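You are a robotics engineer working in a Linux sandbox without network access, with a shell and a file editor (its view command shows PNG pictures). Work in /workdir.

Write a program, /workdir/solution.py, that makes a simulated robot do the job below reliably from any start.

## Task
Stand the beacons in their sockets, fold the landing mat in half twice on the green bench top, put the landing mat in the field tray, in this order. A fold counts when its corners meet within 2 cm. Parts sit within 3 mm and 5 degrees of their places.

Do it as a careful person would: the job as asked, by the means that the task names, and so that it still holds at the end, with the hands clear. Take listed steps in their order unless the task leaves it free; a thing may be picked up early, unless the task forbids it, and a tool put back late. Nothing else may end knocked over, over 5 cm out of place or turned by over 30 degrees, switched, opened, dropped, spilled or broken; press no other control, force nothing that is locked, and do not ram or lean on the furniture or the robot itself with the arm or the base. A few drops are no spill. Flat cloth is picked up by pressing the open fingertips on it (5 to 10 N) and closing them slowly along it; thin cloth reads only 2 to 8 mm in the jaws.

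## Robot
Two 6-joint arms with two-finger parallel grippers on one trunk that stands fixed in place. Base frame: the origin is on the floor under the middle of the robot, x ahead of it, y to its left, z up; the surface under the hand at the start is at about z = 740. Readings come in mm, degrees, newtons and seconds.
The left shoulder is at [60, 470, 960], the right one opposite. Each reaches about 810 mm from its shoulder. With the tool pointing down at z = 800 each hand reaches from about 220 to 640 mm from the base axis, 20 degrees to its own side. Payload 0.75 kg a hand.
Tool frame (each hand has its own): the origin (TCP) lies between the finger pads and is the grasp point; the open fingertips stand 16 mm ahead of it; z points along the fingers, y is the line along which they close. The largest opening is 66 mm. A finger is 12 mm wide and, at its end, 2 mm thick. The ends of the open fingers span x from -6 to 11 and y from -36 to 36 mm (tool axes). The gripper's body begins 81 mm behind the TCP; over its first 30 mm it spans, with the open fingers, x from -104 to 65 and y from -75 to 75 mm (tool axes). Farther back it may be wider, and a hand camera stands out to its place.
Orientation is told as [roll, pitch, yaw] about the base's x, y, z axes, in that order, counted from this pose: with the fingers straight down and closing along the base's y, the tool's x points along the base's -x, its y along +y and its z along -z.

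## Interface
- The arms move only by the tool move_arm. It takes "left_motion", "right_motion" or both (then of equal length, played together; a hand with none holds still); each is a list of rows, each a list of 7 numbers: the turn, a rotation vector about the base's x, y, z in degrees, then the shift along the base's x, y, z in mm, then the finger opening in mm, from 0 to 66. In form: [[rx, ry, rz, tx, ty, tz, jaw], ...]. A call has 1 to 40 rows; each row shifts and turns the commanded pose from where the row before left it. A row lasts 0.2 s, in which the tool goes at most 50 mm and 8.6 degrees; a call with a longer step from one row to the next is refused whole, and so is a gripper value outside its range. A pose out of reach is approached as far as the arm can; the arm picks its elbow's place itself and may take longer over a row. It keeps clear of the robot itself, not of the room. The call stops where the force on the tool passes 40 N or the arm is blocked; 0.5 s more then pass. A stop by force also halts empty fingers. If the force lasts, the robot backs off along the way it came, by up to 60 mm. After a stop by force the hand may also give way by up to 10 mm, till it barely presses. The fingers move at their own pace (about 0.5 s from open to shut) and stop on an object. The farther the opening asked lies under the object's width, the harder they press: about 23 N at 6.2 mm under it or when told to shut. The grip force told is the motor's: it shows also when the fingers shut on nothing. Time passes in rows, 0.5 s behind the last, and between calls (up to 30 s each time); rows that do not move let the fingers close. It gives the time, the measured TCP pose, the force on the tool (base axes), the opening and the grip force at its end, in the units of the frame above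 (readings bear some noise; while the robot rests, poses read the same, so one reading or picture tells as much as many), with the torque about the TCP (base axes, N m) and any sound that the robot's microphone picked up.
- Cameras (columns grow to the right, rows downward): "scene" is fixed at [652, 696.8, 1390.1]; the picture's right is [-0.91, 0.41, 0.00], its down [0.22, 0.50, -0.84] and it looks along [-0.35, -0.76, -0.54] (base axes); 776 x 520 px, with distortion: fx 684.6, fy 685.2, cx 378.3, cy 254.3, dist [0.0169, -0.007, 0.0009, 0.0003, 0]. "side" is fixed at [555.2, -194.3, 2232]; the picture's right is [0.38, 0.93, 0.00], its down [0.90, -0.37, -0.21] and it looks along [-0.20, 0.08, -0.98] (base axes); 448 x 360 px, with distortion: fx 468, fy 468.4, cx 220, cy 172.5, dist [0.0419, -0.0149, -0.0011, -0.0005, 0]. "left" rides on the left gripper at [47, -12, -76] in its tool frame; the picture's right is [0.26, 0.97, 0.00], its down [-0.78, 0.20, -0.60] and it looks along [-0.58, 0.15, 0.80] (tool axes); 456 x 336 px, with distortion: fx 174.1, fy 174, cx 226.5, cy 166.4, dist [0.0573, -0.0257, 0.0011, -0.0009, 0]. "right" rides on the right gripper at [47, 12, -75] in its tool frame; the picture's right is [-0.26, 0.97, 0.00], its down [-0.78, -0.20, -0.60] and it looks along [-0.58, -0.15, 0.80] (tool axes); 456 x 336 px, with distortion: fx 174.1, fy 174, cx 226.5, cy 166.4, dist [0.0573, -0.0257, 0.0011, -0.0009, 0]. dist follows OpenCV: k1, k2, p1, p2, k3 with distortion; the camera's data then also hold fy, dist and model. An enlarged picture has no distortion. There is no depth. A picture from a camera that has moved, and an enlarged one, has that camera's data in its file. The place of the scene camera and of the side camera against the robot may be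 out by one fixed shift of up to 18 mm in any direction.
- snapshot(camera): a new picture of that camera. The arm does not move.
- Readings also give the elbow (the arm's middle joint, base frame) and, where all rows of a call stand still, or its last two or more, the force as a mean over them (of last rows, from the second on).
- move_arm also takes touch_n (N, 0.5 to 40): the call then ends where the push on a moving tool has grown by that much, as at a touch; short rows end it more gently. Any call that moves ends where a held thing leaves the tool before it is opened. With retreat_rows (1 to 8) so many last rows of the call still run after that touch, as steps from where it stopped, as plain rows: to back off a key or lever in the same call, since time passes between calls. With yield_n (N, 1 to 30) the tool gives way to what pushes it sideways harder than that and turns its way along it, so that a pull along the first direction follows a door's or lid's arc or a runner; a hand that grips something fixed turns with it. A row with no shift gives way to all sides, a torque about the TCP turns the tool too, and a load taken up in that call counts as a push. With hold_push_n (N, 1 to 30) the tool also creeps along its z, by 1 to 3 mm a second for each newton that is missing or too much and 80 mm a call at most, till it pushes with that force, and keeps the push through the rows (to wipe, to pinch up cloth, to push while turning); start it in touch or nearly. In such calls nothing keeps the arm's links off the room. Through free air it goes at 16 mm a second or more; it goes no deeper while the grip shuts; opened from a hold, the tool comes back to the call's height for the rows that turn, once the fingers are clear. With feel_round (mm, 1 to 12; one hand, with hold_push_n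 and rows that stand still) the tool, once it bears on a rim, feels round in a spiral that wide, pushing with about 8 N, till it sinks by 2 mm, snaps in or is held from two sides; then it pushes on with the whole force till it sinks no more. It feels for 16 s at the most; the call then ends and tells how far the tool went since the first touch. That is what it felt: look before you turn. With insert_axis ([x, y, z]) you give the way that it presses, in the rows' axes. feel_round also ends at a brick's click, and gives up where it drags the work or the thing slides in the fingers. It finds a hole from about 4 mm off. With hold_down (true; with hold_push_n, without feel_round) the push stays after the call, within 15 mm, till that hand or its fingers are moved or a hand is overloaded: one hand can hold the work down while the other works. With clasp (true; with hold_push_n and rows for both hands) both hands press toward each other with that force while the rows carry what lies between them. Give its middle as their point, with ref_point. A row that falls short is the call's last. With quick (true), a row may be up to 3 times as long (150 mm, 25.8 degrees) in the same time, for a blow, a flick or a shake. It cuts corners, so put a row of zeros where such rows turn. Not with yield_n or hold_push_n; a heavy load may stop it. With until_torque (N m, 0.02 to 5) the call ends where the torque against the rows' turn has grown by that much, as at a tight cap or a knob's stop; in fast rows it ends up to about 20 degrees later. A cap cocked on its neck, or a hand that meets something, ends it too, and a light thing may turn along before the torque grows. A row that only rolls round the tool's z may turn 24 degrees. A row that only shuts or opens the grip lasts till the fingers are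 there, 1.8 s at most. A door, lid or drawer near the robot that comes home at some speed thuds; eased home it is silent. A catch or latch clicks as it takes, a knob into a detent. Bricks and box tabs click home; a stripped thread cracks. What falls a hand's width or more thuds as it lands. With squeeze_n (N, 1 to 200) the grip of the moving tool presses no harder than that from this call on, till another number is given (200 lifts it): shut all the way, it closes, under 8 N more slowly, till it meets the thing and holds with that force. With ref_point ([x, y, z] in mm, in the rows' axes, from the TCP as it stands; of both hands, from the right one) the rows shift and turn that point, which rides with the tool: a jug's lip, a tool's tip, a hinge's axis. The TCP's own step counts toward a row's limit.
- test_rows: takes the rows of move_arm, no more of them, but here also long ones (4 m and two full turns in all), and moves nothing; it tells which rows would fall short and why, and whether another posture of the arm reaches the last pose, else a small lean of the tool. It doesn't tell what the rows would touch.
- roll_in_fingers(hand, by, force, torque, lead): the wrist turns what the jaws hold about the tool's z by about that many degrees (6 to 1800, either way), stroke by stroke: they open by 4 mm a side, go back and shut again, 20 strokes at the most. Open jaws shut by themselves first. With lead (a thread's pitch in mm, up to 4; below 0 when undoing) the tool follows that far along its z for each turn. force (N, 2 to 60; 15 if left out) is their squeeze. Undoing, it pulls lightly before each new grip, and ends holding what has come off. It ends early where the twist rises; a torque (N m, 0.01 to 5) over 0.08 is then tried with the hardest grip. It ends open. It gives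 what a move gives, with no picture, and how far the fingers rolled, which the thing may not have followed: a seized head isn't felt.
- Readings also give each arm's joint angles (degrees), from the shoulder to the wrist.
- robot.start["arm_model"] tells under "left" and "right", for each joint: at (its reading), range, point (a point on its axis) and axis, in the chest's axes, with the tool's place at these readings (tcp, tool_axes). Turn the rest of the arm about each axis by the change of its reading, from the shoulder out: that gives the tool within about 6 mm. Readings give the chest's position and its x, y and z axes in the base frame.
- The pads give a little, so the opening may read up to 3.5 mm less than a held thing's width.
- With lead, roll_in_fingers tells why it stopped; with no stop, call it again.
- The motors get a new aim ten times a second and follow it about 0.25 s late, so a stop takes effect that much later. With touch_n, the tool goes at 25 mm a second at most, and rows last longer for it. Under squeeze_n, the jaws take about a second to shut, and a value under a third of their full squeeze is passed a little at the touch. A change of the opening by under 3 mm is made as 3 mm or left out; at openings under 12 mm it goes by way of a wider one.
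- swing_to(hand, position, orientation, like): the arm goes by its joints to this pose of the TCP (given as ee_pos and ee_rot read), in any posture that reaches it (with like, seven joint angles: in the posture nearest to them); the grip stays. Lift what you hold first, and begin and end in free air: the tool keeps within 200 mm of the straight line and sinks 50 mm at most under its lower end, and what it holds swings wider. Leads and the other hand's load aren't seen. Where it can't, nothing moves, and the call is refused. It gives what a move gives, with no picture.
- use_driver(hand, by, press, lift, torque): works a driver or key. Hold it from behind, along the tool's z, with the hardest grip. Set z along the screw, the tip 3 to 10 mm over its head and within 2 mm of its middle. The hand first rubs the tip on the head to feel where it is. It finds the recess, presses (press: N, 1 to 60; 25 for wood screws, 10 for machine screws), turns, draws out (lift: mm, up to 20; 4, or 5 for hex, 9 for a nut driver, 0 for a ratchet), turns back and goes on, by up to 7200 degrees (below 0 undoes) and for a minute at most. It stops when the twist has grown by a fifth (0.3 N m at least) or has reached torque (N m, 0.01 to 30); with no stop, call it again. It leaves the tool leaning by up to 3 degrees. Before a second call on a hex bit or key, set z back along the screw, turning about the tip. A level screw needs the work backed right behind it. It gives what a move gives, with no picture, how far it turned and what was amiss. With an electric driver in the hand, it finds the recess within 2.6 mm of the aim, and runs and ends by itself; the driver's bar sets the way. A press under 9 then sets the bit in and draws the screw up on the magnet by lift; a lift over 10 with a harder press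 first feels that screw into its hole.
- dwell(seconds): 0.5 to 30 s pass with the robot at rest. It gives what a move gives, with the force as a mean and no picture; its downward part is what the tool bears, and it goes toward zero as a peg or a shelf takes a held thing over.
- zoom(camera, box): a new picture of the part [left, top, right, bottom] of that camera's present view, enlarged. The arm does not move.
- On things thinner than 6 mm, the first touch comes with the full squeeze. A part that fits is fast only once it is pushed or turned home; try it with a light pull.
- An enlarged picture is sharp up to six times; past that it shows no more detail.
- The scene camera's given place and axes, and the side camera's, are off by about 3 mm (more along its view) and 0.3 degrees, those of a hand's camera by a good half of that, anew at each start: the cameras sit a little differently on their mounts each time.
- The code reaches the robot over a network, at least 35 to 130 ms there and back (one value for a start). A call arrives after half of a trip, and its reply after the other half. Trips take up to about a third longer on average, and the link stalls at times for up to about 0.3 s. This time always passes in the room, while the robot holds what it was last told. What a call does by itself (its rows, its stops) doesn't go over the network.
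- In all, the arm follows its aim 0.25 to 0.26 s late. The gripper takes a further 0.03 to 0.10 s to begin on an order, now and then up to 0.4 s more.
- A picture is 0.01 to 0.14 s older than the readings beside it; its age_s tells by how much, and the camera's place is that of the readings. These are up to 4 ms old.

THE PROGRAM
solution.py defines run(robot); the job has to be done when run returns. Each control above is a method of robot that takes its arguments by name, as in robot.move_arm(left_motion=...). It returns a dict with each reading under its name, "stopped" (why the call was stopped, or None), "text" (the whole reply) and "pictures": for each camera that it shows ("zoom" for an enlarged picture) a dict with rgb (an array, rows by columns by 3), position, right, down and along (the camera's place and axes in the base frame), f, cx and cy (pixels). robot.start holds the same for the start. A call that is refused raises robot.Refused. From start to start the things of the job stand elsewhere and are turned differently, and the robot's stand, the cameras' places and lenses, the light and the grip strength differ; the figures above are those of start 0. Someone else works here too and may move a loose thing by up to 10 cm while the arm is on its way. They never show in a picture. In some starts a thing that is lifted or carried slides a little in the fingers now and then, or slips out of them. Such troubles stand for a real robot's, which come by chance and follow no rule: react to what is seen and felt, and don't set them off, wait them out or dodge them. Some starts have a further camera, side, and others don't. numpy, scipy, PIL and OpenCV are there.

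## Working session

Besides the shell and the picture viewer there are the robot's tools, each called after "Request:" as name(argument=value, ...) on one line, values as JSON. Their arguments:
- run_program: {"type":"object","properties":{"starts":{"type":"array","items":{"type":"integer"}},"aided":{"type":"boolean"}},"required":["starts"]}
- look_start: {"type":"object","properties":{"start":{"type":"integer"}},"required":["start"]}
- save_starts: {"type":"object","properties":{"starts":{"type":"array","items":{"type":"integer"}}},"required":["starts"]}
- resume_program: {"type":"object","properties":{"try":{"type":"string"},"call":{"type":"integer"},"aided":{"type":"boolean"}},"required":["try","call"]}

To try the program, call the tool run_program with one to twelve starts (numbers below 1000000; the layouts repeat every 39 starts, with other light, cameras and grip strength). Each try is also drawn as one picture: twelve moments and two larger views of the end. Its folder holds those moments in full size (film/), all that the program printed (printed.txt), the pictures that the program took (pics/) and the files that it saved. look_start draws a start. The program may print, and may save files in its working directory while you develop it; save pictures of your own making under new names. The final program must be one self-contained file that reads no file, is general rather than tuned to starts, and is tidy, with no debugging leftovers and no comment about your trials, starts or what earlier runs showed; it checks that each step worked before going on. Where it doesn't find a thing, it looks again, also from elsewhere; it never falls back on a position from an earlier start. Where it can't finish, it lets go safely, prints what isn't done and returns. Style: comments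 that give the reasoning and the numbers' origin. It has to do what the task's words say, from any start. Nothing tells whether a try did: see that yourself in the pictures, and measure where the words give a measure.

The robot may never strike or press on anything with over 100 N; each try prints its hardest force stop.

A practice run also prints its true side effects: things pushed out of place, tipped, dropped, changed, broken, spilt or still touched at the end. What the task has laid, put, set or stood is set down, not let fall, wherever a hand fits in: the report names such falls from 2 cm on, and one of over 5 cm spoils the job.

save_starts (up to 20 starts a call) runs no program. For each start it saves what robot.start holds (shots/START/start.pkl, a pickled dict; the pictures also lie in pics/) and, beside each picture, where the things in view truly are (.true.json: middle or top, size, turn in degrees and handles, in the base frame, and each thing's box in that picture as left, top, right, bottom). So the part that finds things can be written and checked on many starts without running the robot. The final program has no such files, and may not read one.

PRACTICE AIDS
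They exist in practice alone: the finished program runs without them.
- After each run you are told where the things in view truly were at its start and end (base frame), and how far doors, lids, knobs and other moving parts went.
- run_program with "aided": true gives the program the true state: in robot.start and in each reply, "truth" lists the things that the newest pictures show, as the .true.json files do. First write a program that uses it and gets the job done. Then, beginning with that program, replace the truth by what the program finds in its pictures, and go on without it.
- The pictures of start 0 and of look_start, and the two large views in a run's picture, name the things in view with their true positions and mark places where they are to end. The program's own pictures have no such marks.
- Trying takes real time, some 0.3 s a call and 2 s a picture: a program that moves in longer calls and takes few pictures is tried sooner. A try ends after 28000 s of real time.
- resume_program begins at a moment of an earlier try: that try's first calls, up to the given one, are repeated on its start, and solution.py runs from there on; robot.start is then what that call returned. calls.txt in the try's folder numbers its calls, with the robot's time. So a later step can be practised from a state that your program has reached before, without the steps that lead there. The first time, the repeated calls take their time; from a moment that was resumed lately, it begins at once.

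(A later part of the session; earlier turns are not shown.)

```bash
cd /workdir && cat dev/c1.py dev/e9.py dev/search.py
```

```text
Z3 = np.zeros(3)
PUSH = dict(insert_axis=[0, 0, -1])
LAY = {0: [235, 317], 1: [301, 219], 2: [263, 219], 3: [249, 216], 4: [242, 228], 5: [283, 242], 6: [208, 274], 7: [300, 297], 8: [257, 231], 9: [269, 239], 10: [345, 335], 11: [281, 293], 12: [201, 255], 13: [211, 231], 14: [307, 235], 15: [272, 247], 16: [251, 296], 17: [324, 262], 18: [315, 384], 19: [282, 221], 20: [311, 267], 21: [257, 369], 22: [222, 349], 23: [212, 223], 24: [341, 282], 25: [266, 253], 26: [334, 302], 27: [250, 227], 28: [202, 240], 29: [334, 375], 30: [252, 274], 31: [259, 214], 32: [218, 221], 33: [268, 329], 34: [344, 340], 35: [261, 271], 36: [222, 293], 37: [350, 337], 38: [238, 198]}
def which(robot):
    t = robot.start['truth']; t = t['things'] if isinstance(t, dict) else t
    c = np.array([m for m in t if m['name'] == 'landing mat'][0]['own_corners'])[0, :2]
    return min(LAY, key=lambda k: norm(c - LAY[k]))
def tell(*a): say(*a)
def true_mat(): return np.array(DEV['mat'])
class Hold(NamedTuple):
    point: np.ndarray
    inward: np.ndarray
    heading: float
def corner_near(view, guess):
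    mat = Mat(Plan([view], guess.tip - 110, guess.tip + 110))
    if mat.outline is None: return guess
    near = norm(mat.outline - guess.tip) < 60
    if not near.any(): return guess
    c = mat.corner_at(int(np.where(near, -mat.outline @ guess.inward, -1e9).argmax()))
    save_plan('corner', mat.plan, [mat.outline, [c.tip + 40 * c.port, c.tip, c.tip + 40 * c.starboard]], [guess.tip])
    say('  corner', rnd(c.tip), 'was', rnd(guess.tip), 'angle', rnd(np.degrees(np.arccos(c.port @ c.starboard))))
    return c
def corner_hold(side, c, inset=15):
    k = 1 if side == 'left' else -1; hi = heading_of(c.inward)
    return Hold(c.tip + inset * way(hi - 45 * k), way(hi + 45 * k), hi - 45 * k)
def edge_near(view, hold):
    plan = Plan([view], hold.point - 110, hold.point + 110); mat = Mat(plan)
    if mat.outline is None: return hold
    d = mat.outline - hold.point
    ok = (np.abs(d @ left_of(hold.inward)) < 14) & (np.abs(d @ hold.inward) < 25) & (plan.at(morph(plan.known, cv2.MORPH_ERODE, 3), mat.outline) > 0.5)
    save_plan('edge', plan, [mat.outline], [hold.point])
    if ok.sum() < 8: return hold
    off = np.median(d[ok] @ hold.inward); say('  edge off %.1f' % off)
    return hold._replace(point=hold.point + off * hold.inward)
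def best_lean(side, point, heading, leans=range(-15, 46, 5), tilt=np.eye(3)):
    def cost(lean):
        pose = tips_at(point, tilt @ tool_axes(heading, lean))
        return abs(lean) + 20 * max(0, 18 - reach_to_spare(side, pose))
    return min(leans, key=cost)
def pinch_pose(side, hold, op, outside=5):
    point = at_height(hold.point + (op / 2 - outside) * hold.inward, BENCH + 1)
    return tips_at(point, tool_axes(hold.heading, best_lean(side, point, hold.heading)))
def pinch(rig, room, holds, refine, op=40, push=10, scoop=0.0, outside=5, hover=True):
    sides = list(holds)
    up = lambda h: {s: pinch_pose(s, holds[s], op, outside).shifted(h * UP) for s in sides}
    rig.go(up(85), step=48.0, jaws=dict.fromkeys(sides, op))
    for s in sides: holds[s] = refine(s, rig.hand_view(s, room.marks)[0])
    rig.go(up(35)); rig.go(up(17))
    for s in sides: rig.hand_view(s, room.marks)
    rig.settle(up(12), within=2.5, degrees=0.4, tries=3)
    rig.hold_still(sides, 8, hold_push_n=push, hold_down=True, **PUSH)
    for s in sides: rig.hand_view(s)
    steps = list(np.linspace(op, 12, int(op / 9) + 1)[1:]) + [0]; d = -np.diff([op] + steps)
    rig.play({s: [(Z3, at_height(holds[s].inward * scoop * dd / 2, 0), o) for o, dd in zip(steps, d)] for s in sides}, hold_push_n=push, **PUSH)
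    weak = [s for s in sides if rig.readings[s + '_finger_force'] < 12]
    if weak: rig.play({s: [(Z3, Z3, 3.5), (Z3, Z3, 0)] for s in weak})
    rig.go({s: rig.pose(s).shifted(35 * UP) for s in sides}, step=12.0)
    for s in sides: rig.hand_view(s)
    tell('PINCH', op, push, scoop, {s: rig.opening(s) for s in sides})
    return [s for s in sides if rig.opening(s) < 0.9]
def predrag(rig, room, side, c, far):
    hold = corner_hold(side, c); need = 12 - stand_clearance(pinch_pose(side, hold, 40))
    if need < 4: return False
    need = max(need, 262 - c.tip[0])
    point = at_height(hold.point + far * hold.inward + 25 * way(hold.heading), BENCH + 1); end = point + [need + 10, 0, 0]
    hd = heading_of(point - SHOULDER[side]); pose = tips_at(point, tool_axes(hd, best_lean(side, end, hd)))
    rig.go({side: pose.shifted(100 * UP)}, step=48.0, jaws={side: 20}); rig.hand_view(side, room.marks)
    rig.go({side: pose.shifted(45 * UP)}); rig.go({side: pose.shifted(16 * UP)})
    rig.hold_still([side], 8, hold_push_n=4, **PUSH)
    rig.go({side: rig.pose(side).shifted(end - point)}, step=10.0, hold_push_n=4, **PUSH)
    rig.go({side: rig.pose(side).shifted(85 * UP)}, step=30.0)
    tell('PREDRAG', side, rnd(need), rnd(c.tip))
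    return True
def shots(rig, names=None, low=(200, -200), high=(620, 340)):
    return [rig.fixed_view(n, np.vstack([box(low, high)])) for n in names or rig.fixed]
def near_corners(mat):
    cs = sorted(mat.corners(), key=lambda c: c.tip[0])[:2]; cs.sort(key=lambda c: -c.tip[1])
    return dict(zip(SIDES, cs))
# lay variants: kind, step(mm/row), shake
V = {0: ('U', 25, 0), 1: ('U', 25, 0), 6: ('U', 48, 0), 12: ('U', 25, 1), 3: ('U', 48, 1), 7: ('U', 25, 0), 9: ('R', 48, 1), 15: ('R', 100, 0), 24: ('R', 10, 1), 27: ('U', 100, 0)}
def run(robot):
    kind, step, shake = V[which(robot)]; tell('V', kind, step, shake)
    rig = Rig(robot); room = Room(rig); room.survey()
    Beacons(rig, room).run(); tell('BEACONS done')
    rig.park()
    if which(robot) == 0:
        for x in (245, 230, 215, 200):
            P = rig.pose('right'); G = tips_at([x, -100, 741], tool_axes(90)); w = turn_vector(G.R @ P.R.T)
            tell('TEST', x, robot.test_rows(right_motion=[[*w, *(G.p + [60, 0, 150] - P.p), 40], [0, 0, 0, -60, 0, -110, 40], [0, 0, 0, 0, 0, -20, 40], [0, 0, 0, 0, 0, -20, 40]])['text'][:300]); DEV['calls'] += 1
    corners = near_corners(room.look_at_mat())
    for s in SIDES:
        if predrag(rig, room, s, corners[s], 270 if s == 'left' else 130):
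            rig.park(); corners = near_corners(room.look_at_mat())
    def refine(s, view):
        corners[s] = corner_near(view, corners[s]); return corner_hold(s, corners[s])
    todo = SIDES
    for attempt in range(3):
        todo = pinch(rig, room, {s: corner_hold(s, corners[s]) for s in todo}, refine, 36, 11, 0)
        room.cloth = room.cloth[:0]
        if not todo: break
    if todo: return
    say('rel', [rnd(true_mat()[i] - rig.tips(s)) for i, s in enumerate(SIDES)])
    yc, half, L = 0, 166, 340; K = dict(zip(SIDES, (1, -1)))
    def held(s, p, hd, tilt=0, along=np.array([0, 1.0])):
        def pose(lean, t): return tips_at(p, turn(-t * at_height(along, 0)) @ tool_axes(hd, lean))
        return pose(*min(itertools.product(range(0, 41, 5), range(tilt, 56, 5) if p[2] > BENCH + 100 else [tilt]), key=lambda c: c[0] + abs(c[1] - tilt) + 20 * max(0, 20 - reach_to_spare(s, pose(*c)))))
    def both(x, h, half=half): return {s: held(s, np.array([x, yc + k * half, BENCH + h]), -90 * k) for s, k in K.items()}
    def path(pts, **kw): rig.follow({s: [both(*p)[s] for p in pts] for s in SIDES}, **kw)
    rig.go({s: rig.pose(s).shifted([30, 0, 130]) for s in SIDES}, step=30)
    path([(380, L + 50, half - 12)], step=35); path([(400, L + 50)])
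    if shake:
        rig.hold_still(SIDES, 4); say('PRESHAKE'); shots(rig, ['side'])
        rig.play({s: [(Z3, np.array([d, 0, 0]), 0) for d in (60, 0, -120, 0, 120, 0, -120, 0, 90, 0, -30)] for s in SIDES}, quick=True); rig.hold_still(SIDES, 8)
    def lay(kind, step):
        q = dict(quick=True) if step > 50 else {}
        if kind == 'U':
            path([(600, L + 35)], step=25); rig.hold_still(SIDES, 5); say('HANG'); shots(rig, ['scene'])
            path([(560, L - 15), (400, L - 180), (315, 125)], step=step, **q)
        else:
            path([(240, L + 35)], step=25); rig.hold_still(SIDES, 5); say('HANG'); shots(rig, ['scene'])
            if step < 20: path([(300, L - 5), (340, L - 30)], step=step); path([(500, 160), (550, 125)], step=25)
            else: path([(300, L + 5), (470, L - 170), (545, 125)], step=step, **q)
        mat = room.look_at_mat((150, -300), (800, 300)); tell('LAID', kind, rnd(true_mat()), 'tips', rnd([rig.tips(s) for s in SIDES]))
        return mat
    lay(kind, step)
    if kind == 'R':
        path([(420, 250), (400, L + 50)], step=30); lay('U', 25)
    t = true_mat(); low = {'left': t[3, :2], 'right': t[2, :2]}
    room.cloth = room.cloth[room.cloth[:, 0] > t[2:, 0].min() - 120]
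    along = unit(low['left'] - low['right']); back = left_of(along); mid = (low['left'] + low['right']) / 2
    def over(d, h): return {s: held(s, at_height(mid + k * half * along + (d + 5) * back, BENCH + h), heading_of(-k * along), 0, along) for s, k in K.items()}
    def path2(f, pts, sides=SIDES, **kw): rig.follow({s: [f(*p)[s] for p in pts] for s in sides}, **kw)
    path2(over, [(200, 140), (115, 135), (40, 60)], step=25)
    for s in SIDES: rig.hand_view(s, room.marks)
    path2(over, [(10, 25)], step=15); rig.settle(over(0, 8), within=2.5, degrees=2)
    for s in SIDES: rig.hand_view(s)
    tips = np.array([rig.tips(s) for s in SIDES]); tell('BEFORE', rnd(true_mat()), 'tips', rnd(tips))
    rig.set_jaws(dict.fromkeys(SIDES, 22))
    rig.go({s: rig.pose(s).shifted(80 * UP) for s in SIDES}, step=20)
    rig.park(); mat = room.look_at_mat((150, -300), (800, 300)); t = true_mat()
    tell('FOLD1', rnd(t), 'err', rnd(t[0] - t[3]), rnd(t[1] - t[2]), 'rel tips', rnd(t[:2] - tips))
    # turn the strip by pressing
    cs = sorted([c.tip for c in mat.corners()], key=lambda p: p[1]); r, l = np.mean(cs[:2], 0), np.mean(cs[2:], 0)
    m0, a0, m1, arm = (r + l) / 2, heading_of(l - r), np.array([420.0, 0.0]), 125
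    def turned(f, h):
        m, a = m0 + f * (m1 - m0), a0 * (1 - f); pts = {s: at_height(m + k * (arm + 3 * min(1, 4 * f)) * way(a), BENCH + h) for s, k in K.items()}
        return {s: tips_at(pts[s], tool_axes(hd, lean)) for s, (hd, lean) in {'left': (-55 + 15 * f, 15 + 20 * f), 'right': (55 + 5 * f, 15 - 10 * f)}.items()}
    rig.go(turned(0, 100), step=48, jaws=dict.fromkeys(SIDES, 0))
    for s in SIDES: rig.hand_view(s, room.marks)
    rig.go(turned(0, 45)); rig.go(turned(0, 16)); rig.hold_still(SIDES, 9, hold_push_n=4, **PUSH)
    h = np.mean([rig.tips(s)[2] for s in SIDES]) - BENCH
    path2(turned, [(f, h) for f in np.linspace(0, 1, 9)[1:]], step=12, hold_push_n=4, **PUSH)
    rig.go({s: rig.pose(s).shifted(80 * UP) for s in SIDES}, step=20)
    rig.park(); mat = room.look_at_mat((150, -300), (800, 300)); t = true_mat()
    tell('TURNED', rnd(t), 'err', rnd(t[0] - t[3]), rnd(t[1] - t[2]))
    # fold 2, two hands, from the near end to the far end
    cs = sorted([c.tip for c in mat.corners()], key=lambda p: p[0]); near, far = (dict(zip(SIDES, sorted(c, key=lambda p: -p[1]))) for c in (cs[:2], cs[2:]))
    along = unit(near['left'] - near['right']); inward = -left_of(along)
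    holds = {s: Hold(near[s] - k * 16 * along, inward, heading_of(-k * along)) for s, k in K.items()}
    global best_lean
    best_lean = lambda *a: 25
    todo = SIDES
    for attempt in range(2):
        some = {s: holds[s] for s in todo}
        todo = pinch(rig, room, some, lambda s, view: edge_near(view, some[s]), 40, 11, 0)
        if not todo: break
    else: return
    say('rel2', rnd(true_mat()[1:3] - rig.tips('right')))
    half2 = norm(rig.tips('left') - rig.tips('right')) / 2; along = unit(far['left'] - far['right']); back = left_of(along); mid = (far['left'] + far['right']) / 2
    D = norm(mid - (rig.tips('left') + rig.tips('right'))[:2] / 2)
    def over2(d, h):
        out = {}
        for s, k in K.items():
            p = at_height(mid + k * half2 * along + (d + 5) * back, BENCH + h)
            out[s] = min((tips_at(p, turn(-t * at_height(along, 0)) @ tool_axes(heading_of(-k * along), lean)) for lean in (25, 30, 35) for t in range(0, 26, 5)), key=lambda P: 20 * max(0, 15 - reach_to_spare(s, P)) + P.R[2, 2] * 100)
        return out
    room.cloth = room.cloth[room.cloth[:, 0] > mid[0] - 100]
    path2(over2, [(0.85 * D, 65), (0.6 * D, 135), (115, 135), (40, 65)], step=25); shots(rig, ['scene'])
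    for s in SIDES: rig.hand_view(s, room.marks)
    path2(over2, [(10, 28)], step=15); rig.settle(over2(0, 12), within=2.5, degrees=2); shots(rig, ['scene'])
    tell('BEFORE2', rnd(true_mat()), 'tips', rnd([rig.tips(s) for s in SIDES]))
    rig.set_jaws(dict.fromkeys(SIDES, 24))
    rig.go({s: rig.pose(s).shifted(80 * UP) for s in SIDES}, step=20)
    rig.park(); shots(rig, None, (380, -130), (640, 130)); t = true_mat()
    tell('FOLD2', rnd(t), 'max', rnd(max(norm(p - q) for p in t for q in t)))
import sys; sys.path.insert(0,'/workdir/dev')
from lib import *
import multiprocessing as mp
def spare_v(side,p,Rs):
    d=p-(TIP+WRIST)*Rs[:,:,2]-SHOULDER[side]; out=np.hypot(d[:,0],d[:,1]); e=UPPER_ARM*way(9.0)
    return np.where(d[:,2]>out*np.tan(np.radians(9)),UPPER_ARM+FOREARM-np.hypot(out,d[:,2]),np.where(out<e[0],FOREARM,FOREARM-np.hypot(out-e[0],d[:,2]-e[1])))
def clear_v(p,Rs):
    c=p+np.einsum('nij,kj->nki',Rs,HAND-[0,0,TIP]); return np.minimum(np.maximum(c[...,0]-168,c[...,2]-STAND_TOP).min(1),c[...,2].min(1)-BENCH-8)
def fam(hd,axis,leans,tilts):
    ps=[(l,t) for l in leans for t in tilts]
    return ps,np.array([turn(t*at_height(axis,0))@tool_axes(hd,l) for l,t in ps])
BODY=np.array([(x,y,z) for xs,ys,zs in (((-35,30),(-76,-38,0,38,76),(-81,-125)),((66,),(-32,32),(-60,-100)),((-104,-70),(-28,28),(-81,-115,-150)),((-30,30),(-35,35),(-160,-200))) for x in xs for y in ys for z in zs],float)-[0,0,TIP]
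def gap(p,R,q,S): return norm((p+BODY@R.T)[:,None]-(q+BODY@S.T)[None]).min()
def job(al):
    n=way(al); t=left_of(n); W,Hl=85,172; out=[]
    F1={s:fam(al-90*k,-t,range(-10,41,10),(-15,0,15,30)) for s,k in (('left',1),('right',-1))}
    FH={s:fam(al-90*k,-t,range(-10,46,11),range(-45,46,15)) for s,k in (('left',1),('right',-1))}
    for e in (1,-1):
      for far in SIDES:
        near=SIDES[1-SIDES.index(far)]; sg={far:1,near:-1}
        opts={}
        for s in SIDES:
            o=[(hd,l) for hd in (al,al+180) for l in range(-30,46,15)]
            opts[s]=(o,np.array([tool_axes(*x) for x in o]))
        rel={s:[np.array([turn(tt*e*at_height(n,0))@tool_axes(hd,l+dl) for tt in (-20,-10,0,15,30,40) for dl in (-10,0,10)]) for hd,l in opts[s][0]] for s in SIDES}
        G=np.array([[gap(at_height(70*n,0),R,at_height(-70*n,0),S) for S in opts[near][1]] for R in opts[far][1]])
        best=(-1e9,)
        for cx in range(290,520,15):
          for cy in range(-120,121,15):
            c=np.array([cx,cy]); pts=[c+a*W*n+b*Hl*t for a in (1,-1) for b in (1,-1)]
            if min(p[0] for p in pts)<210 or min(p[1] for p in pts)<-300: continue
            m1=[]
            for s,k in (('left',1),('right',-1)):
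                for off,h,F in ((W+35,365,FH),(-W-20,170,FH),(W,8,F1)):
                    p=at_height(c+off*n+k*162*t,BENCH+h); m1.append(np.minimum(spare_v(s,p,F[s][1]),clear_v(p,F[s][1])+10).max())
            if min(m1)<best[0]: continue
            ok={}
            for s in SIDES:
                p=at_height(c+sg[s]*70*n+e*(Hl-15)*t,BENCH+1); q=at_height(c+sg[s]*70*n-e*(Hl-8)*t,BENCH+12)
                ok[s]=np.minimum(np.minimum(spare_v(s,p,opts[s][1]),clear_v(p,opts[s][1])+10),[np.minimum(spare_v(s,q,R),clear_v(q,R)+10).max() for R in rel[s]])
            M=np.minimum(np.minimum(ok[far][:,None],ok[near][None]),G-15); i,j=np.unravel_index(M.argmax(),M.shape)
            m=min(min(m1),M.max())
            if m>best[0]: best=(round(m),al,'from',e,'far',far,(cx,cy),opts[far][0][i],opts[near][0][j],rnd(m1),round(M.max()))
        out.append(best)
    return max(out,key=lambda b:b[0])
if __name__=='__main__':
    with mp.Pool(4) as P:
        for r in P.map(job,range(0,91,10)): print(r)
```

View /workdir/start0/pics/000_scene.png

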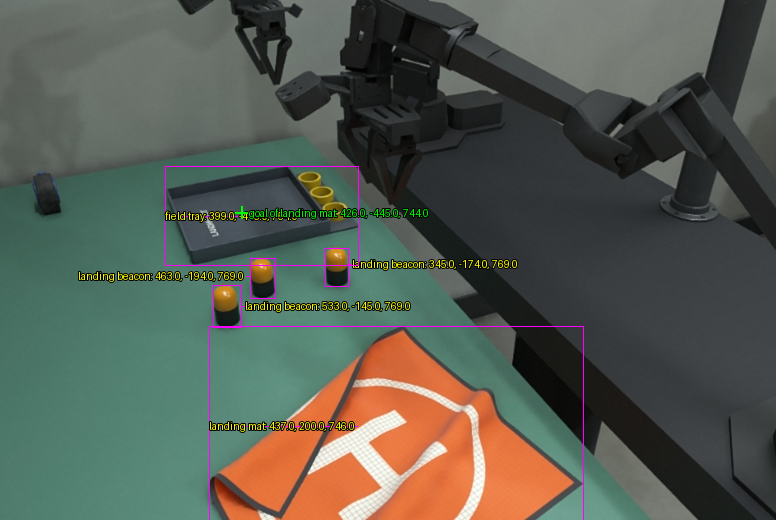

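```bash
cd /workdir && ls runs | tail -30; ls runs/015_start0 | head -80; cat dev/summ.py; ls shots/0 shots/0/pics 2>/dev/null; cat shots/0/pics/000_scene.true.json | head -c 5000
```

```text
013_start11
013_start14
013_start18
013_start19
013_start20
013_start34
013_start4
013_start5
014_start0
014_start11
014_start12
014_start13
014_start14
014_start18
014_start19
014_start2
014_start20
014_start34
014_start4
014_start5
015_start0
015_start1
015_start12
015_start15
015_start24
015_start27
015_start3
015_start6
015_start7
015_start9
calls.txt
d001_fit_scene.png
d002_fit_right.png
d003_dome.png
d004_fit_right_BAD.png
d005_dome.png
d006_fit_right_BAD.png
d007_dome.png
d008_fit_right.png
d009_dome.png
d010_fit_right.png
d011_dome.png
d012_fit_right.png
d013_dome.png
d014_fit_right.png
d015_dome.png
d016_fit_right.png
d017_dome.png
d018_fit_right.png
d019_dome.png
d020_fit_right.png
d021_dome.png
d022_fit_right.png
d023_dome.png
d024_fit_right.png
d025_dome.png
d026_fit_right_BAD.png
d027_dome.png
d028_fit_right_BAD.png
d029_dome.png
d030_fit_right_BAD.png
d031_dome.png
d032_fit_right_BAD.png
d033_dome.png
d034_fit_right_BAD.png
d035_dome.png
d036_fit_right.png
d037_dome.png
d038_fit_right.png
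d039_dome.png
d040_fit_right.png
d041_dome.png
d042_fit_right.png
d043_dome.png
d044_fit_right_BAD.png
d045_dome.png
d046_fit_right_BAD.png
d047_dome.png
d048_fit_right_BAD.png
d049_dome.png
d050_fit_right_BAD.png
d051_dome.png
d052_fit_right.png
d053_dome.png
d054_fit_right.png
d055_dome.png
d056_fit_right.png
d057_dome.png
d058_mat.png
d059_fit_left.png
d060_mat.png
d061_fit_left.png
d062_corner.png
d063_fit_right.png
d064_corner.png
d065_fit_left.png
d066_fit_right.png
d067_mat.png
d068_fit_left_BAD.png
d069_fit_right_BAD.png
d070_mat.png
d071_fit_left.png
d072_fit_right.png
d073_mat.png
d074_fit_left.png
d075_edge.png
d076_fit_right.png
d077_edge.png
d078_fit_left_BAD.png
d079_fit_right.png
import pickle, numpy as np, cv2, json, glob
def load(i): return pickle.load(open(f'/workdir/shots/{i}/start.pkl','rb'))
def truth(i):
    things=[]
    for f in glob.glob(f'/workdir/shots/{i}/pics/*.true.json'):
        for t in json.load(open(f))['things']:
            t.pop('box',None)
            if t not in things: things.append(t)
    return things
if __name__=='__main__':
  for i in range(39):
    s=load(i); T=truth(i)
    m=[t for t in T if t['name']=='landing mat'][0]
    oc=np.array(m['own_corners'])
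    d=oc[3]-oc[0]
    tr=[t for t in T if t['name']=='field tray' and 'centre' in t][0]
    b=[t for t in T if t['name']=='green bench top'][0]
    print(i,len(s['pictures']),'c0',oc[0].astype(int),'c1',oc[1].astype(int),'c2',oc[2].astype(int),'ang %.0f len %.0f'%(np.degrees(np.arctan2(d[1],d[0])),np.linalg.norm(d)),'tray',tr['centre'],tr['yaw'],'bench',b['top'],'B',[tuple(int(v) for v in t['centre'][:2]) for t in T if t['name']=='landing beacon'], set(t['name'] for t in T)-{'landing mat','field tray','green bench top','landing beacon'}, s['pictures']['scene']['position'].astype(int), int(s['pictures']['scene']['f']))
shots/0:
pics
start.pkl

shots/0/pics:
000_left.json
000_left.png
000_left.true.json
000_right.json
000_right.png
000_right.true.json
000_scene.json
000_scene.png
000_scene.true.json
000_side.json
000_side.png
000_side.true.json
{"time_s": 0.0, "things": [{"name": "landing beacon", "centre": [463.0, -194.0, 769.0], "size": [36.0, 36.0, 59.0], "yaw": 178.0, "tilt": 0, "foot_top_z": [740.0, 799.0], "box": [250, 258, 275, 298]}, {"name": "landing beacon", "centre": [345.0, -174.0, 769.0], "size": [36.0, 36.0, 59.0], "yaw": -137.0, "tilt": 0, "foot_top_z": [740.0, 799.0], "box": [325, 248, 348, 286]}, {"name": "landing beacon", "centre": [533.0, -145.0, 769.0], "size": [36.0, 36.0, 59.0], "yaw": -57.0, "tilt": 0, "foot_top_z": [740.0, 799.0], "box": [213, 285, 241, 327]}, {"name": "landing mat", "centre": [437.0, 200.0, 746.0], "corners": [[235.0, 317.0, 740.0], [302.0, -12.0, 751.0], [626.0, 161.0, 756.0], [589.0, 385.0, 740.0]], "top_z": 774.0, "own_corners": [[235.0, 317.0, 740.0], [302.0, -12.0, 751.0], [563.0, 222.0, 741.0], [589.0, 385.0, 740.0]], "lies_open": 0.82, "box": [209, 326, 583, 521]}, {"name": "green bench top", "top": [548.0, -120.0, 740.0], "size":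 [1280.0, 680.0], "yaw": -90.0}, {"name": "field tray", "top": [426.0, -445.0, 744.0], "size": [240.0, 240.0], "yaw": -90.0}, {"name": "field tray", "centre": [399.0, -445.0, 754.0], "size": [252.0, 306.0, 28.0], "yaw": -90.0, "tilt": 0, "foot_top_z": [740.0, 768.0], "box": [165, 166, 358, 265]}]}
```

```bash
cd /workdir && cat dev/m.py; for s in 0 1 6 12 3 7 9 15 24 27; do echo == $s; grep -E "^(V|PINCH|rel|LAID|BEFORE|FOLD1)" runs/015_start$s/log.txt | cut -c1-220; done; ls runs/015_start7/pics | tail -60 | tr '\n' ' '; ls runs/015_start7/*mat*
```

```text
#!/usr/bin/env python3
"""m.py out.png ncols width files..."""
import sys, cv2, numpy as np, os
out,nc,w=sys.argv[1],int(sys.argv[2]),int(sys.argv[3]); fs=sys.argv[4:]
ims=[]
for f in fs:
    im=cv2.imread(f); h=int(im.shape[0]*w/im.shape[1]); im=cv2.resize(im,(w,h),interpolation=cv2.INTER_AREA if w<im.shape[1] else cv2.INTER_CUBIC)
    lab=os.path.basename(f)[:-4]
    if len(set(os.path.dirname(x) for x in fs))>1: lab=f.split('/')[-3 if '/pics/' in f or '/film/' in f else -2]+' '+lab
    cv2.putText(im,lab,(3,14),0,0.45,(0,255,255),1); ims.append(im)
H=max(i.shape[0] for i in ims)
ims=[np.pad(i,((0,H-i.shape[0]),(0,0),(0,0))) for i in ims]
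while len(ims)%nc: ims.append(np.zeros_like(ims[0]))
cv2.imwrite(out,np.vstack([np.hstack(ims[r:r+nc]) for r in range(0,len(ims),nc)]))
== 0
V U 25 0
PINCH 36 11 0 {'left': 1.6, 'right': 1.7}
rel [[1, 14, 4], [6, -17, 21]]
LAID U [[323, 193, 868], [319, -192, 878], [560, -170, 740], [553, 145, 743]] tips [[318, 175, 860], [318, -172, 862]]
BEFORE [[551, 170, 753], [559, -200, 762], [564, -175, 740], [526, 145, 740]] tips [[548, 154, 750], [555, -178, 748]]
FOLD1 [[562, 165, 740], [584, -190, 743], [567, -172, 740], [526, 146, 740]] err [36, 19, 0] [17, -18, 3] rel tips [[14, 11, -10], [29, -12, -5]]
PINCH 40 11 0 {'left': 0.0, 'right': 1.8}
PINCH 40 11 0 {'left': 0.0}
== 1
V U 25 0
PINCH 36 11 0 {'left': 1.5, 'right': 1.5}
rel [[11, 15, -5], [8, -15, 8]]
LAID U [[332, 177, 851], [318, -186, 870], [582, -158, 740], [571, 158, 750]] tips [[316, 174, 859], [316, -172, 864]]
BEFORE [[583, 170, 740], [579, -180, 747], [581, -159, 740], [560, 162, 740]] tips [[566, 165, 748], [576, -167, 744]]
FOLD1 [[576, 170, 740], [590, -175, 743], [581, -158, 740], [561, 162, 740]] err [15, 8, 0] [9, -17, 3] rel tips [[10, 5, -8], [14, -8, -1]]
PINCH 40 11 0 {'left': 1.8, 'right': 0.0}
PINCH 40 11 0 {'right': 0.0}
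== 6
V U 48 0
PINCH 36 11 0 {'left': 0.0, 'right': 1.6}
PINCH 36 11 0 {'left': 1.9}
rel [[11, 7, 9], [13, -19, 13]]
LAID U [[327, 176, 869], [328, -191, 876], [557, -154, 744], [530, 178, 740]] tips [[319, 173, 862], [318, -171, 866]]
BEFORE [[534, 179, 754], [563, -175, 758], [552, -160, 740], [527, 177, 740]] tips [[525, 175, 748], [551, -155, 749]]
FOLD1 [[557, 174, 740], [589, -163, 743], [552, -159, 740], [528, 177, 740]] err [29, -3, 0] [37, -4, 3] rel tips [[32, -1, -8], [38, -8, -6]]
PINCH 40 11 0 {'left': 1.6, 'right': 1.6}
rel2 [[131, -61, -9], [95, -46, -13]]
BEFORE2 [[545, 125, 740], [514, -182, 740], [528, -190, 744], [554, 111, 746]] tips [[615, 83, 751], [568, -174, 749]]
== 12
V U 25 1
PINCH 36 11 0 {'left': 1.4, 'right': 1.4}
rel [[5, 2, -2], [4, -23, 15]]
LAID U [[314, 174, 876], [314, -196, 892], [538, -183, 753], [553, 125, 740]] tips [[312, 172, 877], [313, -173, 875]]
BEFORE [[554, 138, 744], [533, -217, 766], [542, -193, 747], [532, 134, 741]] tips [[549, 136, 748], [532, -194, 749]]
FOLD1 [[554, 138, 740], [556, -214, 742], [543, -191, 740], [529, 135, 741]] err [25, 3, -1] [13, -23, 2] rel tips [[5, 2, -8], [24, -20, -7]]
PINCH 40 11 0 {'left': 0.0, 'right': 1.8}
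PINCH 40 11 0 {'left': 0.0}
== 3
V U 48 1
PINCH 36 11 0 {'left': 1.6, 'right': 1.4}
rel [[1, 19, 1], [6, -4, -2]]
LAID U [[317, 193, 886], [313, -178, 870], [557, -159, 740], [554, 158, 740]] tips [[312, 172, 885], [316, -173, 872]]
BEFORE [[554, 183, 748], [553, -173, 748], [562, -161, 740], [555, 171, 740]] tips [[548, 166, 748], [553, -165, 748]]
FOLD1 [[566, 177, 741], [554, -174, 744], [559, -162, 740], [556, 170, 740]] err [10, 7, 1] [-5, -12, 4] rel tips [[18, 11, -7], [1, -9, -4]]
PINCH 40 11 0 {'left': 1.6, 'right': 1.6}
rel2 [[-6, -4, -6], [5, -12, -8]]
BEFORE2 [[593, -37, 743], [458, -21, 747], [479, -47, 747], [582, -11, 740]] tips [[516, 59, 757], [558, -39, 755]]
== 7
V U 25 0
PINCH 36 11 0 {'left': 0.0, 'right': 1.6}
PINCH 36 11 0 {'left': 1.8}
rel [[4, 22, -2], [7, -21, 1]]
LAID U [[320, 191, 861], [319, -194, 865], [547, -167, 740], [537, 178, 740]] tips [[318, 171, 864], [317, -173, 863]]
BEFORE [[531, 193, 745], [545, -181, 750], [543, -169, 740], [534, 185, 740]] tips [[531, 170, 747], [542, -161, 748]]
FOLD1 [[551, 187, 750], [557, -169, 744], [544, -168, 740], [535, 184, 740]] err [16, 3, 10] [13, -1, 4] rel tips [[20, 17, 3], [15, -8, -4]]
PINCH 40 11 0 {'left': 1.8, 'right': 0.0}
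PINCH 40 11 0 {'right': 0.0}
== 9
V R 48 1
PINCH 36 11 0 {'left': 0.0, 'right': 1.5}
PINCH 36 11 0 {'left': 0.0}
PINCH 36 11 0 {'left': 1.5}
rel [[-19, 10, -12], [0, -10, 12]]
LAID R [[520, 160, 847], [528, -180, 881], [358, -115, 765], [344, 215, 740]] tips [[536, 169, 869], [534, -169, 870]]
LAID U [[294, 159, 835], [306, -181, 869], [526, -140, 740], [513, 194, 740]] tips [[314, 169, 856], [314, -171, 858]]
BEFORE [[482, 187, 741], [515, -150, 758], [496, -134, 740], [518, 198, 740]] tips [[507, 192, 748], [520, -139, 748]]
FOLD1 [[492, 184, 762], [537, -145, 741], [495, -134, 740], [518, 197, 740]] err [-26, -13, 22] [42, -11, 1] rel tips [[-15, -8, 14], [17, -6, -7]]
PINCH 40 11 0 {'left': 1.9, 'right': 1.9}
rel2 [[-14, -14, -4], [-29, 23, -19]]
BEFORE2 [[553, -8, 746], [569, -41, 744], [506, 1, 753], [559, -14, 740]] tips [[539, 76, 753], [578, -29, 753]]
== 15
V R 100 0
PINCH 36 11 0 {'left': 1.6, 'right': 1.4}
rel [[-5, 23, 4], [-3, -13, 0]]
LAID R [[535, 195, 872], [532, -176, 864], [280, -168, 752], [280, 188, 742]] tips [[537, 175, 869], [534, -161, 865]]
LAID U [[315, 191, 867], [314, -183, 858], [552, -158, 740], [558, 157, 755]] tips [[319, 171, 863], [317, -170, 858]]
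BEFORE [[552, 184, 749], [542, -179, 747], [557, -162, 740], [560, 157, 740]] tips [[554, 165, 746], [546, -165, 748]]
FOLD1 [[567, 179, 747], [550, -175, 746], [558, -161, 740], [560, 157, 740]] err [7, 22, 7] [-8, -14, 6] rel tips [[13, 14, 1], [4, -10, -2]]
PINCH 40 11 0 {'left': 1.7, 'right': 1.7}
rel2 [[-20, 5, -11], [-2, -5, -6]]
BEFORE2 [[586, -21, 747], [575, -8, 754], [589, -18, 748], [567, -18, 740]] tips [[552, 84, 751], [591, -18, 751]]
== 24
V R 10 1
PINCH 36 11 0 {'left': 1.3, 'right': 1.6}
rel [[4, 15, 4], [-8, -17, -2]]
LAID R [[548, 181, 868], [547, -182, 852], [396, -144, 765], [390, 129, 740]] tips [[547, 165, 862], [548, -165, 861]]
LAID U [[316, 187, 867], [315, -186, 857], [490, -172, 740], [486, 126, 777]] tips [[317, 172, 861], [317, -172, 864]]
BEFORE [[484, 157, 753], [482, -205, 743], [520, -195, 740], [490, 128, 745]] tips [[482, 142, 748], [483, -190, 748]]
FOLD1 [[496, 154, 740], [493, -194, 748], [522, -192, 740], [484, 132, 741]] err [12, 22, -1] [-29, -2, 8] rel tips [[14, 12, -8], [10, -4, 0]]
PINCH 40 11 0 {'left': 1.6, 'right': 1.8}
rel2 [[-49, 15, -9], [13, -18, -3]]
BEFORE2 [[591, -7, 740], [559, 56, 741], [594, -44, 748], [561, -15, 740]] tips [[533, 80, 752], [580, -26, 751]]
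== 27
V U 100 0
PINCH 36 11 0 {'left': 1.6, 'right': 1.6}
rel [[-7, 12, -9], [3, -8, 0]]
LAID U [[585, -164, 740], [312, -182, 863], [502, -170, 740], [385, -147, 753]] tips [[316, 171, 865], [314, -173, 864]]
BEFORE [[579, -174, 743], [603, -215, 759], [499, -170, 740], [381, -175, 753]] tips [[276, -144, 799], [592, -209, 759]]
FOLD1 [[578, -174, 742], [590, -234, 745], [500, -171, 740], [381, -175, 753]] err [197, 1, -11] [90, -63, 5] rel tips [[302, -30, -57], [-2, -25, -14]]
PINCH 40 11 0 {'left': 0.0, 'right': 1.9}
PINCH 40 11 0 {'left': 0.0}
179_right.json 179_right.png 181_left.json 181_left.png 184_left.json 184_left.png 188_left.json 188_left.png 193_left.json 193_left.png 200_zoom.json 200_zoom.png 202_zoom.json 202_zoom.png 203_zoom.json 203_zoom.png 206_left.json 206_left.png 207_right.json 207_right.png 210_left.json 210_left.png 211_right.json 211_right.png 215_zoom.json 215_zoom.png 217_zoom.json 217_zoom.png 219_left.json 219_left.png 220_right.json 220_right.png 228_zoom.json 228_zoom.png 229_zoom.json 229_zoom.png 231_left.json 231_left.png 232_right.json 232_right.png 236_left.json 236_left.png 237_right.json 237_right.png 242_left.json 242_left.png 243_right.json 243_right.png 248_left.json 248_left.png 249_right.json 249_right.png 251_right.json 251_right.png 254_right.json 254_right.png 258_right.json 258_right.png 262_right.json 262_right.png runs/015_start7/d072_mat.png
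runs/015_start7/d082_mat.png
runs/015_start7/d085_mat.png
runs/015_start7/d088_mat.png
```

```bash
cd /workdir && fs=""; for s in 0 1 6 3 7 15; do m=($(ls runs/015_start$s/*_mat.png)); n=${#m[@]}; fs="$fs ${m[$((n-3))]} ${m[$((n-2))]}"; done; python3 dev/m.py view/a.png 4 420 $fs
```

```text
(no output)
```

View /workdir/view/a.png

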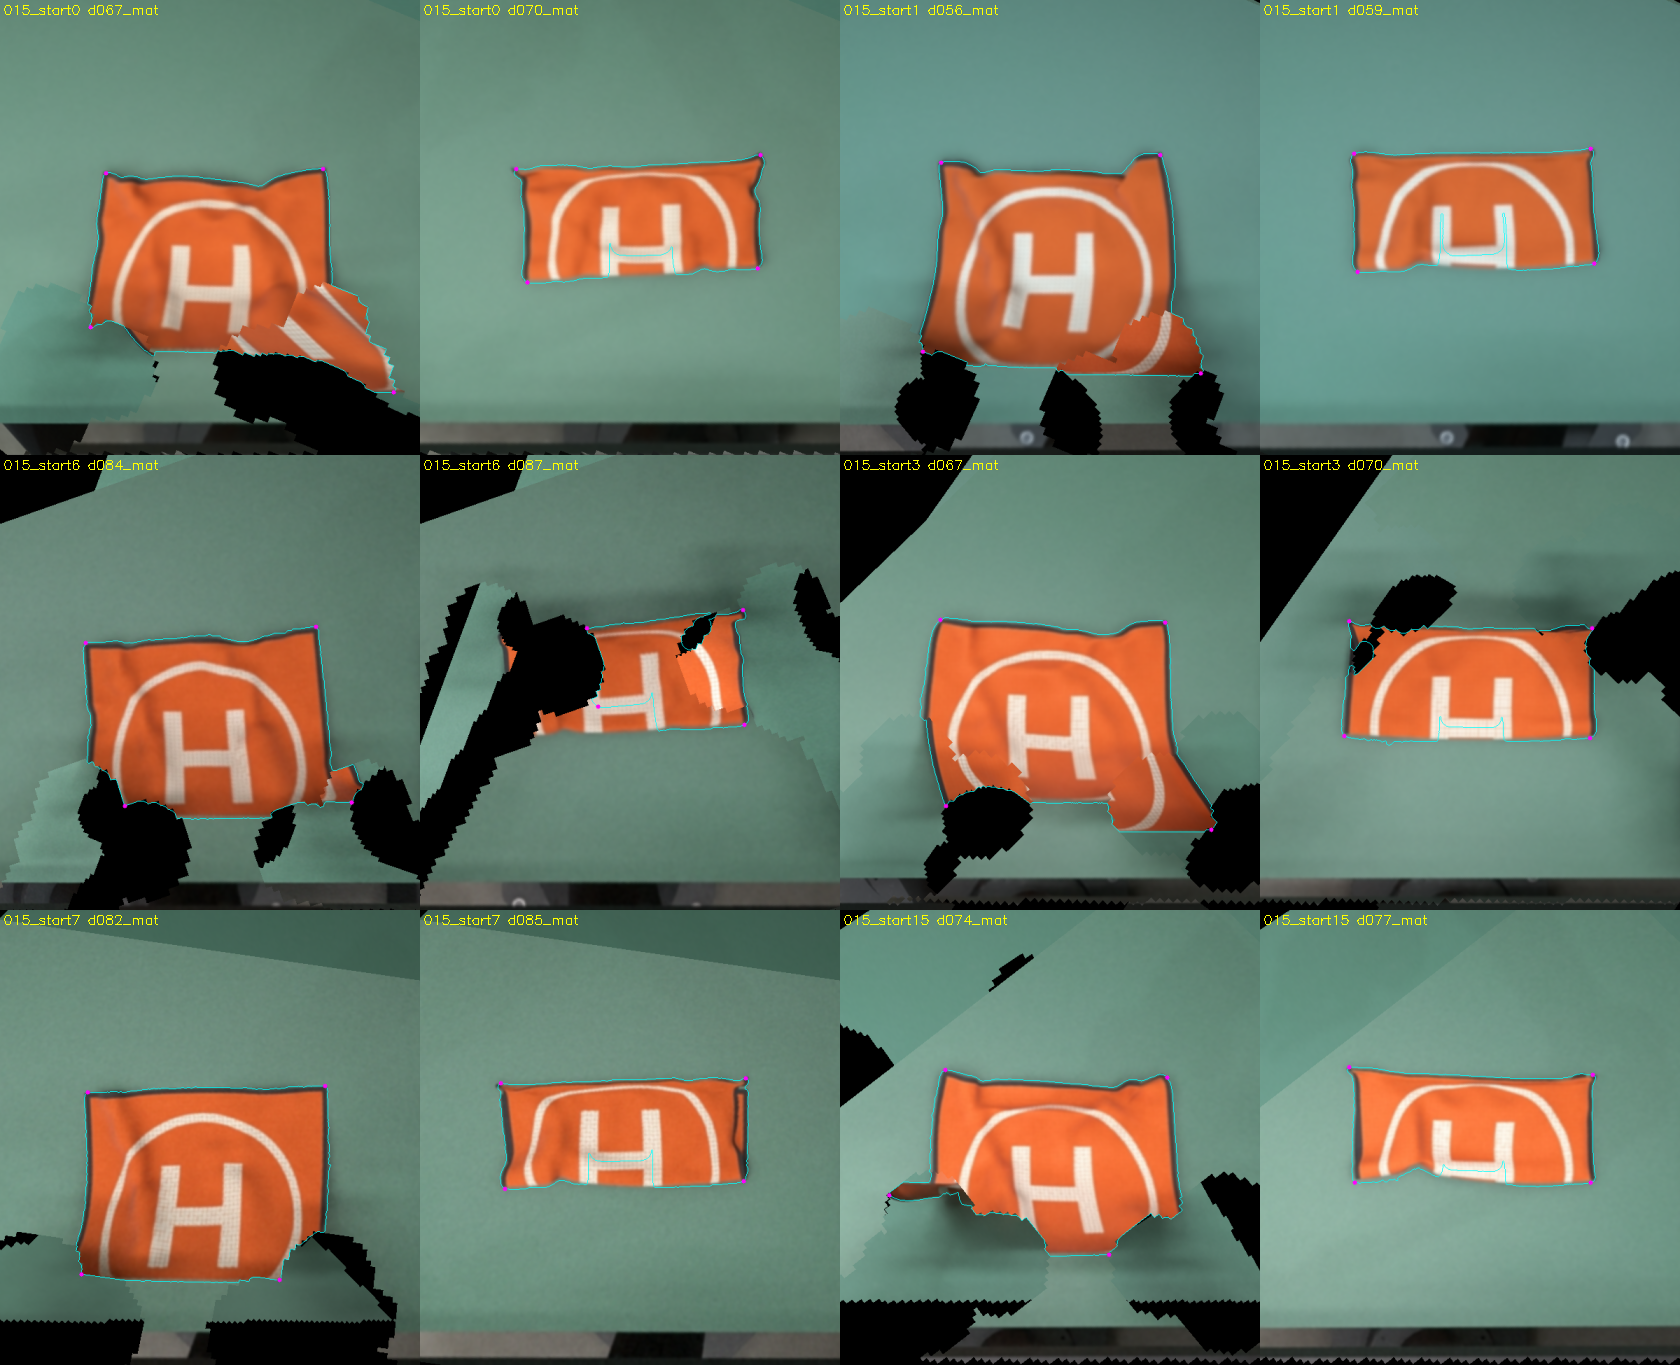

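```bash
cd /workdir && grep -nE "PINCH|BEFORE|FOLD1" runs/015_start3/log.txt | cut -c1-60; sed -n '/BEACONS done/,/FOLD1/p' runs/015_start3/log.txt | cut -c1-200 | head -70; ls runs/015_start3/pics | grep png | tail -48 | tr '\n' ' '
```

```text
199:PINCH 36 11 0 {'left': 1.6, 'right': 1.4}
227:BEFORE [[554, 183, 748], [553, -173, 748], [562, -161, 7
233:FOLD1 [[566, 177, 741], [554, -174, 744], [559, -162, 74
266:PINCH 40 11 0 {'left': 1.6, 'right': 1.6}
276:BEFORE2 [[593, -37, 743], [458, -21, 747], [479, -47, 74
BEACONS done
mat [[652, 70], [583, 303], [245, 214], [343, -120]] area 0.86 False
 121 t=133 l [257.8,208.2,841.6] [0.3,0.2,-73.1] F[-3,6,2] o36.0 g0 | r [346.6,-106.1,840.8] [-4.8,-0.1,113.7] F[-6,-8,0] o36.4 g0   
  fit d61 left [1.8,0.9,1.8] [-4,2,4] sd[0.3,0.7,0.3,2,1,2] 171/239
  corner [246, 213] was [245, 214] angle 94
  fit d63 right [1.2,1.7,0.8] [4,2,4] sd[0.2,0.5,0.2,1,1,2] 182/279
  corner [340, -122] was [343, -120] angle 82
 124 t=134 l [266.0,198.4,795.9] [0.1,-0.3,-73.1] F[-1,0,4] o36.0 g0 | r [347.1,-105.7,794.7] [0.4,-0.1,112.1] F[-6,-7,2] o36.4 g0   
 125 t=135 l [264.6,201.1,774.2] [0.1,-0.5,-73.0] F[1,-3,3] o36.0 g0 | r [347.8,-103.7,773.8] [0.1,0.1,110.5] F[-6,-8,2] o36.4 g0   
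  TRUE mat [[249, 218, 740], [343, -113, 743], [584, 135, 741], [597, 307, 740]] top 775.0 open 0.84
  fit d65 left [-0.2,0.5,-0.1] [0,0,0] sd[0.5,0.7,0.3,1,1,2] 119/202
  TRUE mat [[249, 218, 740], [343, -113, 744], [584, 135, 741], [597, 307, 740]] top 775.0 open 0.84
  fit d66 right [-0.4,0.2,-0.3] [1,0,0] sd[0.6,1.1,0.3,1,2,3] 79/159
 128 t=136 l [263.4,203.0,767.7] [-0.1,0.0,-72.7] F[2,0,3] o36.0 g0 | r [350.6,-98.7,771.3] [-0.9,-0.4,110.8] F[1,1,3] o36.4 g0   
 129 t=137 r [346.6,-102.8,767.8] [-0.2,0.0,111.1] F[2,2,2] o36.4 g0   
 130 t=139 l [265.0,201.2,759.5] [0.3,-0.7,-72.5] F[0,0,11] o36.0 g0 | r [348.0,-100.4,763.5] [-1.0,-0.4,111.2] F[-3,-3,16] o35.8 g0 hold_push_n hold_down  
  TRUE mat [[250, 215, 740], [345, -112, 740], [578, 133, 741], [596, 308, 740]] top 778.0 open 0.84
 133 t=143 l [265.9,201.8,759.6] [0.4,-0.7,-72.8] F[1,0,13] o1.6 g33 | r [349.0,-99.6,763.9] [-1.0,-0.6,111.6] F[4,4,15] o1.4 g33 hold_push_n  
 134 t=144 l [259.1,209.3,779.4] [-0.7,1.7,-72.8] F[2,-3,-5] o1.6 g33 | r [341.6,-107.7,772.6] [1.6,0.8,111.7] F[5,6,-4] o1.4 g33   
  TRUE mat [[260, 229, 764], [347, -112, 755], [666, -36, 740], [578, 313, 740]] top 769.0 open 0.95
PINCH 36 11 0 {'left': 1.6, 'right': 1.4}
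rel [[1, 19, 1], [6, -4, -2]]
 137 t=146 l [288.6,207.3,907.9] [-1.0,2.1,-72.8] F[0,-1,-6] o1.6 g33 | r [371.6,-104.9,897.4] [2.4,1.3,111.8] F[-2,0,-5] o1.4 g33   
 138 t=148 l [383.1,149.3,1155.3] [5.0,-1.9,-89.8] F[-10,9,-9] o1.6 g32 | r [385.6,-147.8,1161.5] [-5.4,-0.6,90.0] F[-2,-2,-3] o1.4 g33   
 139 t=149 l [400.2,160.4,1130.8] [8.1,1.3,-90.6] F[9,-11,6] o1.6 g33 | r [399.3,-161.8,1141.0] [-9.6,0.4,89.7] F[10,12,9] o1.4 g33   
 140 t=151 l [400.7,162.1,1131.1] [8.6,1.4,-90.6] F[11,-10,8] o1.6 g33 | r [398.5,-163.9,1140.6] [-9.6,0.8,89.8] F[-5,-4,-6] o1.4 g33   
PRESHAKE
  TRUE mat [[409, 183, 1116], [400, -169, 1123], [439, -166, 793], [407, 174, 780]] top 1123.0 open 0.08
 142 t=152 l [458.8,165.6,1140.5] [9.6,0.5,-90.7] F[-10,6,-8] o1.6 g33 | r [443.5,-166.1,1143.1] [-9.8,0.3,89.9] F[1,2,0] o1.4 g33 quick  
 143 t=154 l [459.3,166.1,1142.5] [9.9,0.3,-90.7] F[-8,6,-7] o1.6 g33 | r [446.8,-163.9,1133.8] [-9.2,0.8,89.9] F[3,4,-1] o1.4 g33   
 144 t=156 l [589.1,159.8,1102.3] [42.6,2.4,-91.4] F[14,-11,4] o1.6 g33 | r [580.7,-166.3,1128.0] [-44.3,0.5,89.1] F[-7,-5,-5] o1.4 g33   
 145 t=158 l [589.6,160.2,1102.2] [42.8,2.4,-91.4] F[12,-11,5] o1.6 g33 | r [583.4,-166.8,1129.2] [-45.1,0.2,88.7] F[1,1,0] o1.4 g33   
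HANG
  TRUE mat [[604, 180, 1088], [591, -175, 1116], [637, -181, 791], [599, 144, 756]] top 1116.0 open 0.08
 147 t=160 l [311.8,172.1,901.4] [1.3,0.1,-87.1] F[5,-8,-1] o1.6 g33 | r [315.9,-173.9,887.6] [-0.6,-1.8,90.8] F[7,9,-2] o1.4 g33   
  TRUE mat [[317, 193, 886], [313, -178, 870], [564, -160, 740], [567, 156, 740]] top 886.0 open 0.67
  TRUE mat [[317, 193, 886], [313, -178, 870], [557, -159, 740], [554, 158, 740]] top 886.0 open 0.64
mat [[560, -165], [564, 156], [298, 148], [264, -231]] area 0.73 False
LAID U [[317, 193, 886], [313, -178, 870], [557, -159, 740], [554, 158, 740]] tips [[312, 172, 885], [316, -173, 872]]
 150 t=164 l [504.5,166.5,821.8] [0.9,-1.0,-89.0] F[-10,5,0] o1.6 g33 | r [506.4,-164.8,822.5] [-0.2,-0.6,90.5] F[-12,-8,1] o1.4 g33   
  TRUE mat [[510, 184, 806], [508, -171, 806], [553, -157, 740], [546, 158, 740]] top 806.0 open 0.44
  fit d68 left [-0.6,0.8,-0.3] [0,1,1] sd[0.7,0.5,1.0,4,2,3] 22/34
  TRUE mat [[510, 184, 806], [508, -171, 806], [554, -157, 740], [546, 158, 740]] top 806.0 open 0.44
  fit d69 right [0.3,-0.3,-0.0] [1,0,0] sd[0.7,0.5,1.1,3,2,3] 24/34
 153 t=166 l [539.0,164.6,778.6] [-0.4,-0.2,-89.4] F[-12,8,2] o1.6 g33 | r [542.2,-167.0,778.9] [-0.3,-0.3,90.6] F[-15,-10,2] o1.4 g33   
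 154 t=166 l [548.2,165.5,763.5] [-0.1,-0.1,-89.9] F[-13,8,2] o1.6 g33 | r [552.8,-165.4,764.3] [-0.1,-0.0,90.7] F[-17,-10,3] o1.4 g33   
  TRUE mat [[553, 183, 748], [553, -173, 748], [562, -161, 740], [555, 171, 740]] top 755.0 open 0.45
  TRUE mat [[554, 183, 748], [553, -173, 748], [562, -161, 740], [555, 171, 740]] top 756.0 open 0.44
BEFORE [[554, 183, 748], [553, -173, 748], [562, -161, 740], [555, 171, 740]] tips [[548, 166, 748], [553, -165, 748]]
 157 t=168 l [549.0,165.9,763.5] [-0.1,-0.1,-89.9] F[-1,0,3] o21.6 g0 | r [553.9,-166.4,764.4] [0.3,0.2,90.5] F[-14,-8,3] o21.4 g0   
 158 t=169 l [545.0,169.1,816.7] [-2.3,1.2,-89.9] F[-1,0,-4] o21.6 g0 | r [549.9,-169.6,815.9] [2.4,1.6,90.5] F[-1,-1,-5] o21.4 g0   
 159 t=170 l [551.0,167.0,914.6] [-1.0,0.5,-89.9] F[-8,5,-2] o21.6 g0 | r [550.9,-168.9,863.3] [2.1,1.5,90.5] F[3,1,-3] o21.4 g0   
  TRUE mat [[566, 177, 741], [554, -174, 744], [559, -162, 740], [556, 170, 740]] top 755.0 open 0.45
mat [[552, -175], [562, 172], [398, 179], [395, -172]] area 0.42 False
FOLD1 [[566, 177, 741], [554, -174, 744], [559, -162, 740], [556, 170, 740]] err [10, 7, 1] [-5, -12, 4] rel tips [[18, 11, -7], [1, -9, -4]]
110_right.png 114_right.png 116_right.png 119_right.png 121_right.png 125_right.png 130_right.png 134_zoom.png 135_zoom.png 137_zoom.png 138_zoom.png 139_zoom.png 141_left.png 142_right.png 145_left.png 146_right.png 151_left.png 152_right.png 156_left.png 157_right.png 162_zoom.png 168_zoom.png 171_zoom.png 172_zoom.png 174_left.png 175_right.png 178_left.png 179_right.png 184_zoom.png 185_zoom.png 187_left.png 188_right.png 196_zoom.png 197_zoom.png 199_left.png 201_right.png 204_left.png 205_right.png 210_left.png 211_right.png 216_left.png 217_right.png 219_zoom.png 220_left.png 221_right.png 225_zoom.png 229_zoom.png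 230_zoom.png 
```

```bash
cd /workdir && sed -n '157,161p' runs/015_start3/calls.txt | cut -c1-700; cd runs/015_start3/pics; python3 /workdir/dev/m.py /workdir/view/a.png 4 456 145_left.png 151_left.png 156_left.png 178_left.png 146_right.png 152_right.png 157_right.png 179_right.png
```

```text
157 167.6 s move_arm
158 169.2 s move_arm
159 170.2 s move_arm
160 170.3 s zoom
161 170.4 s zoom
```

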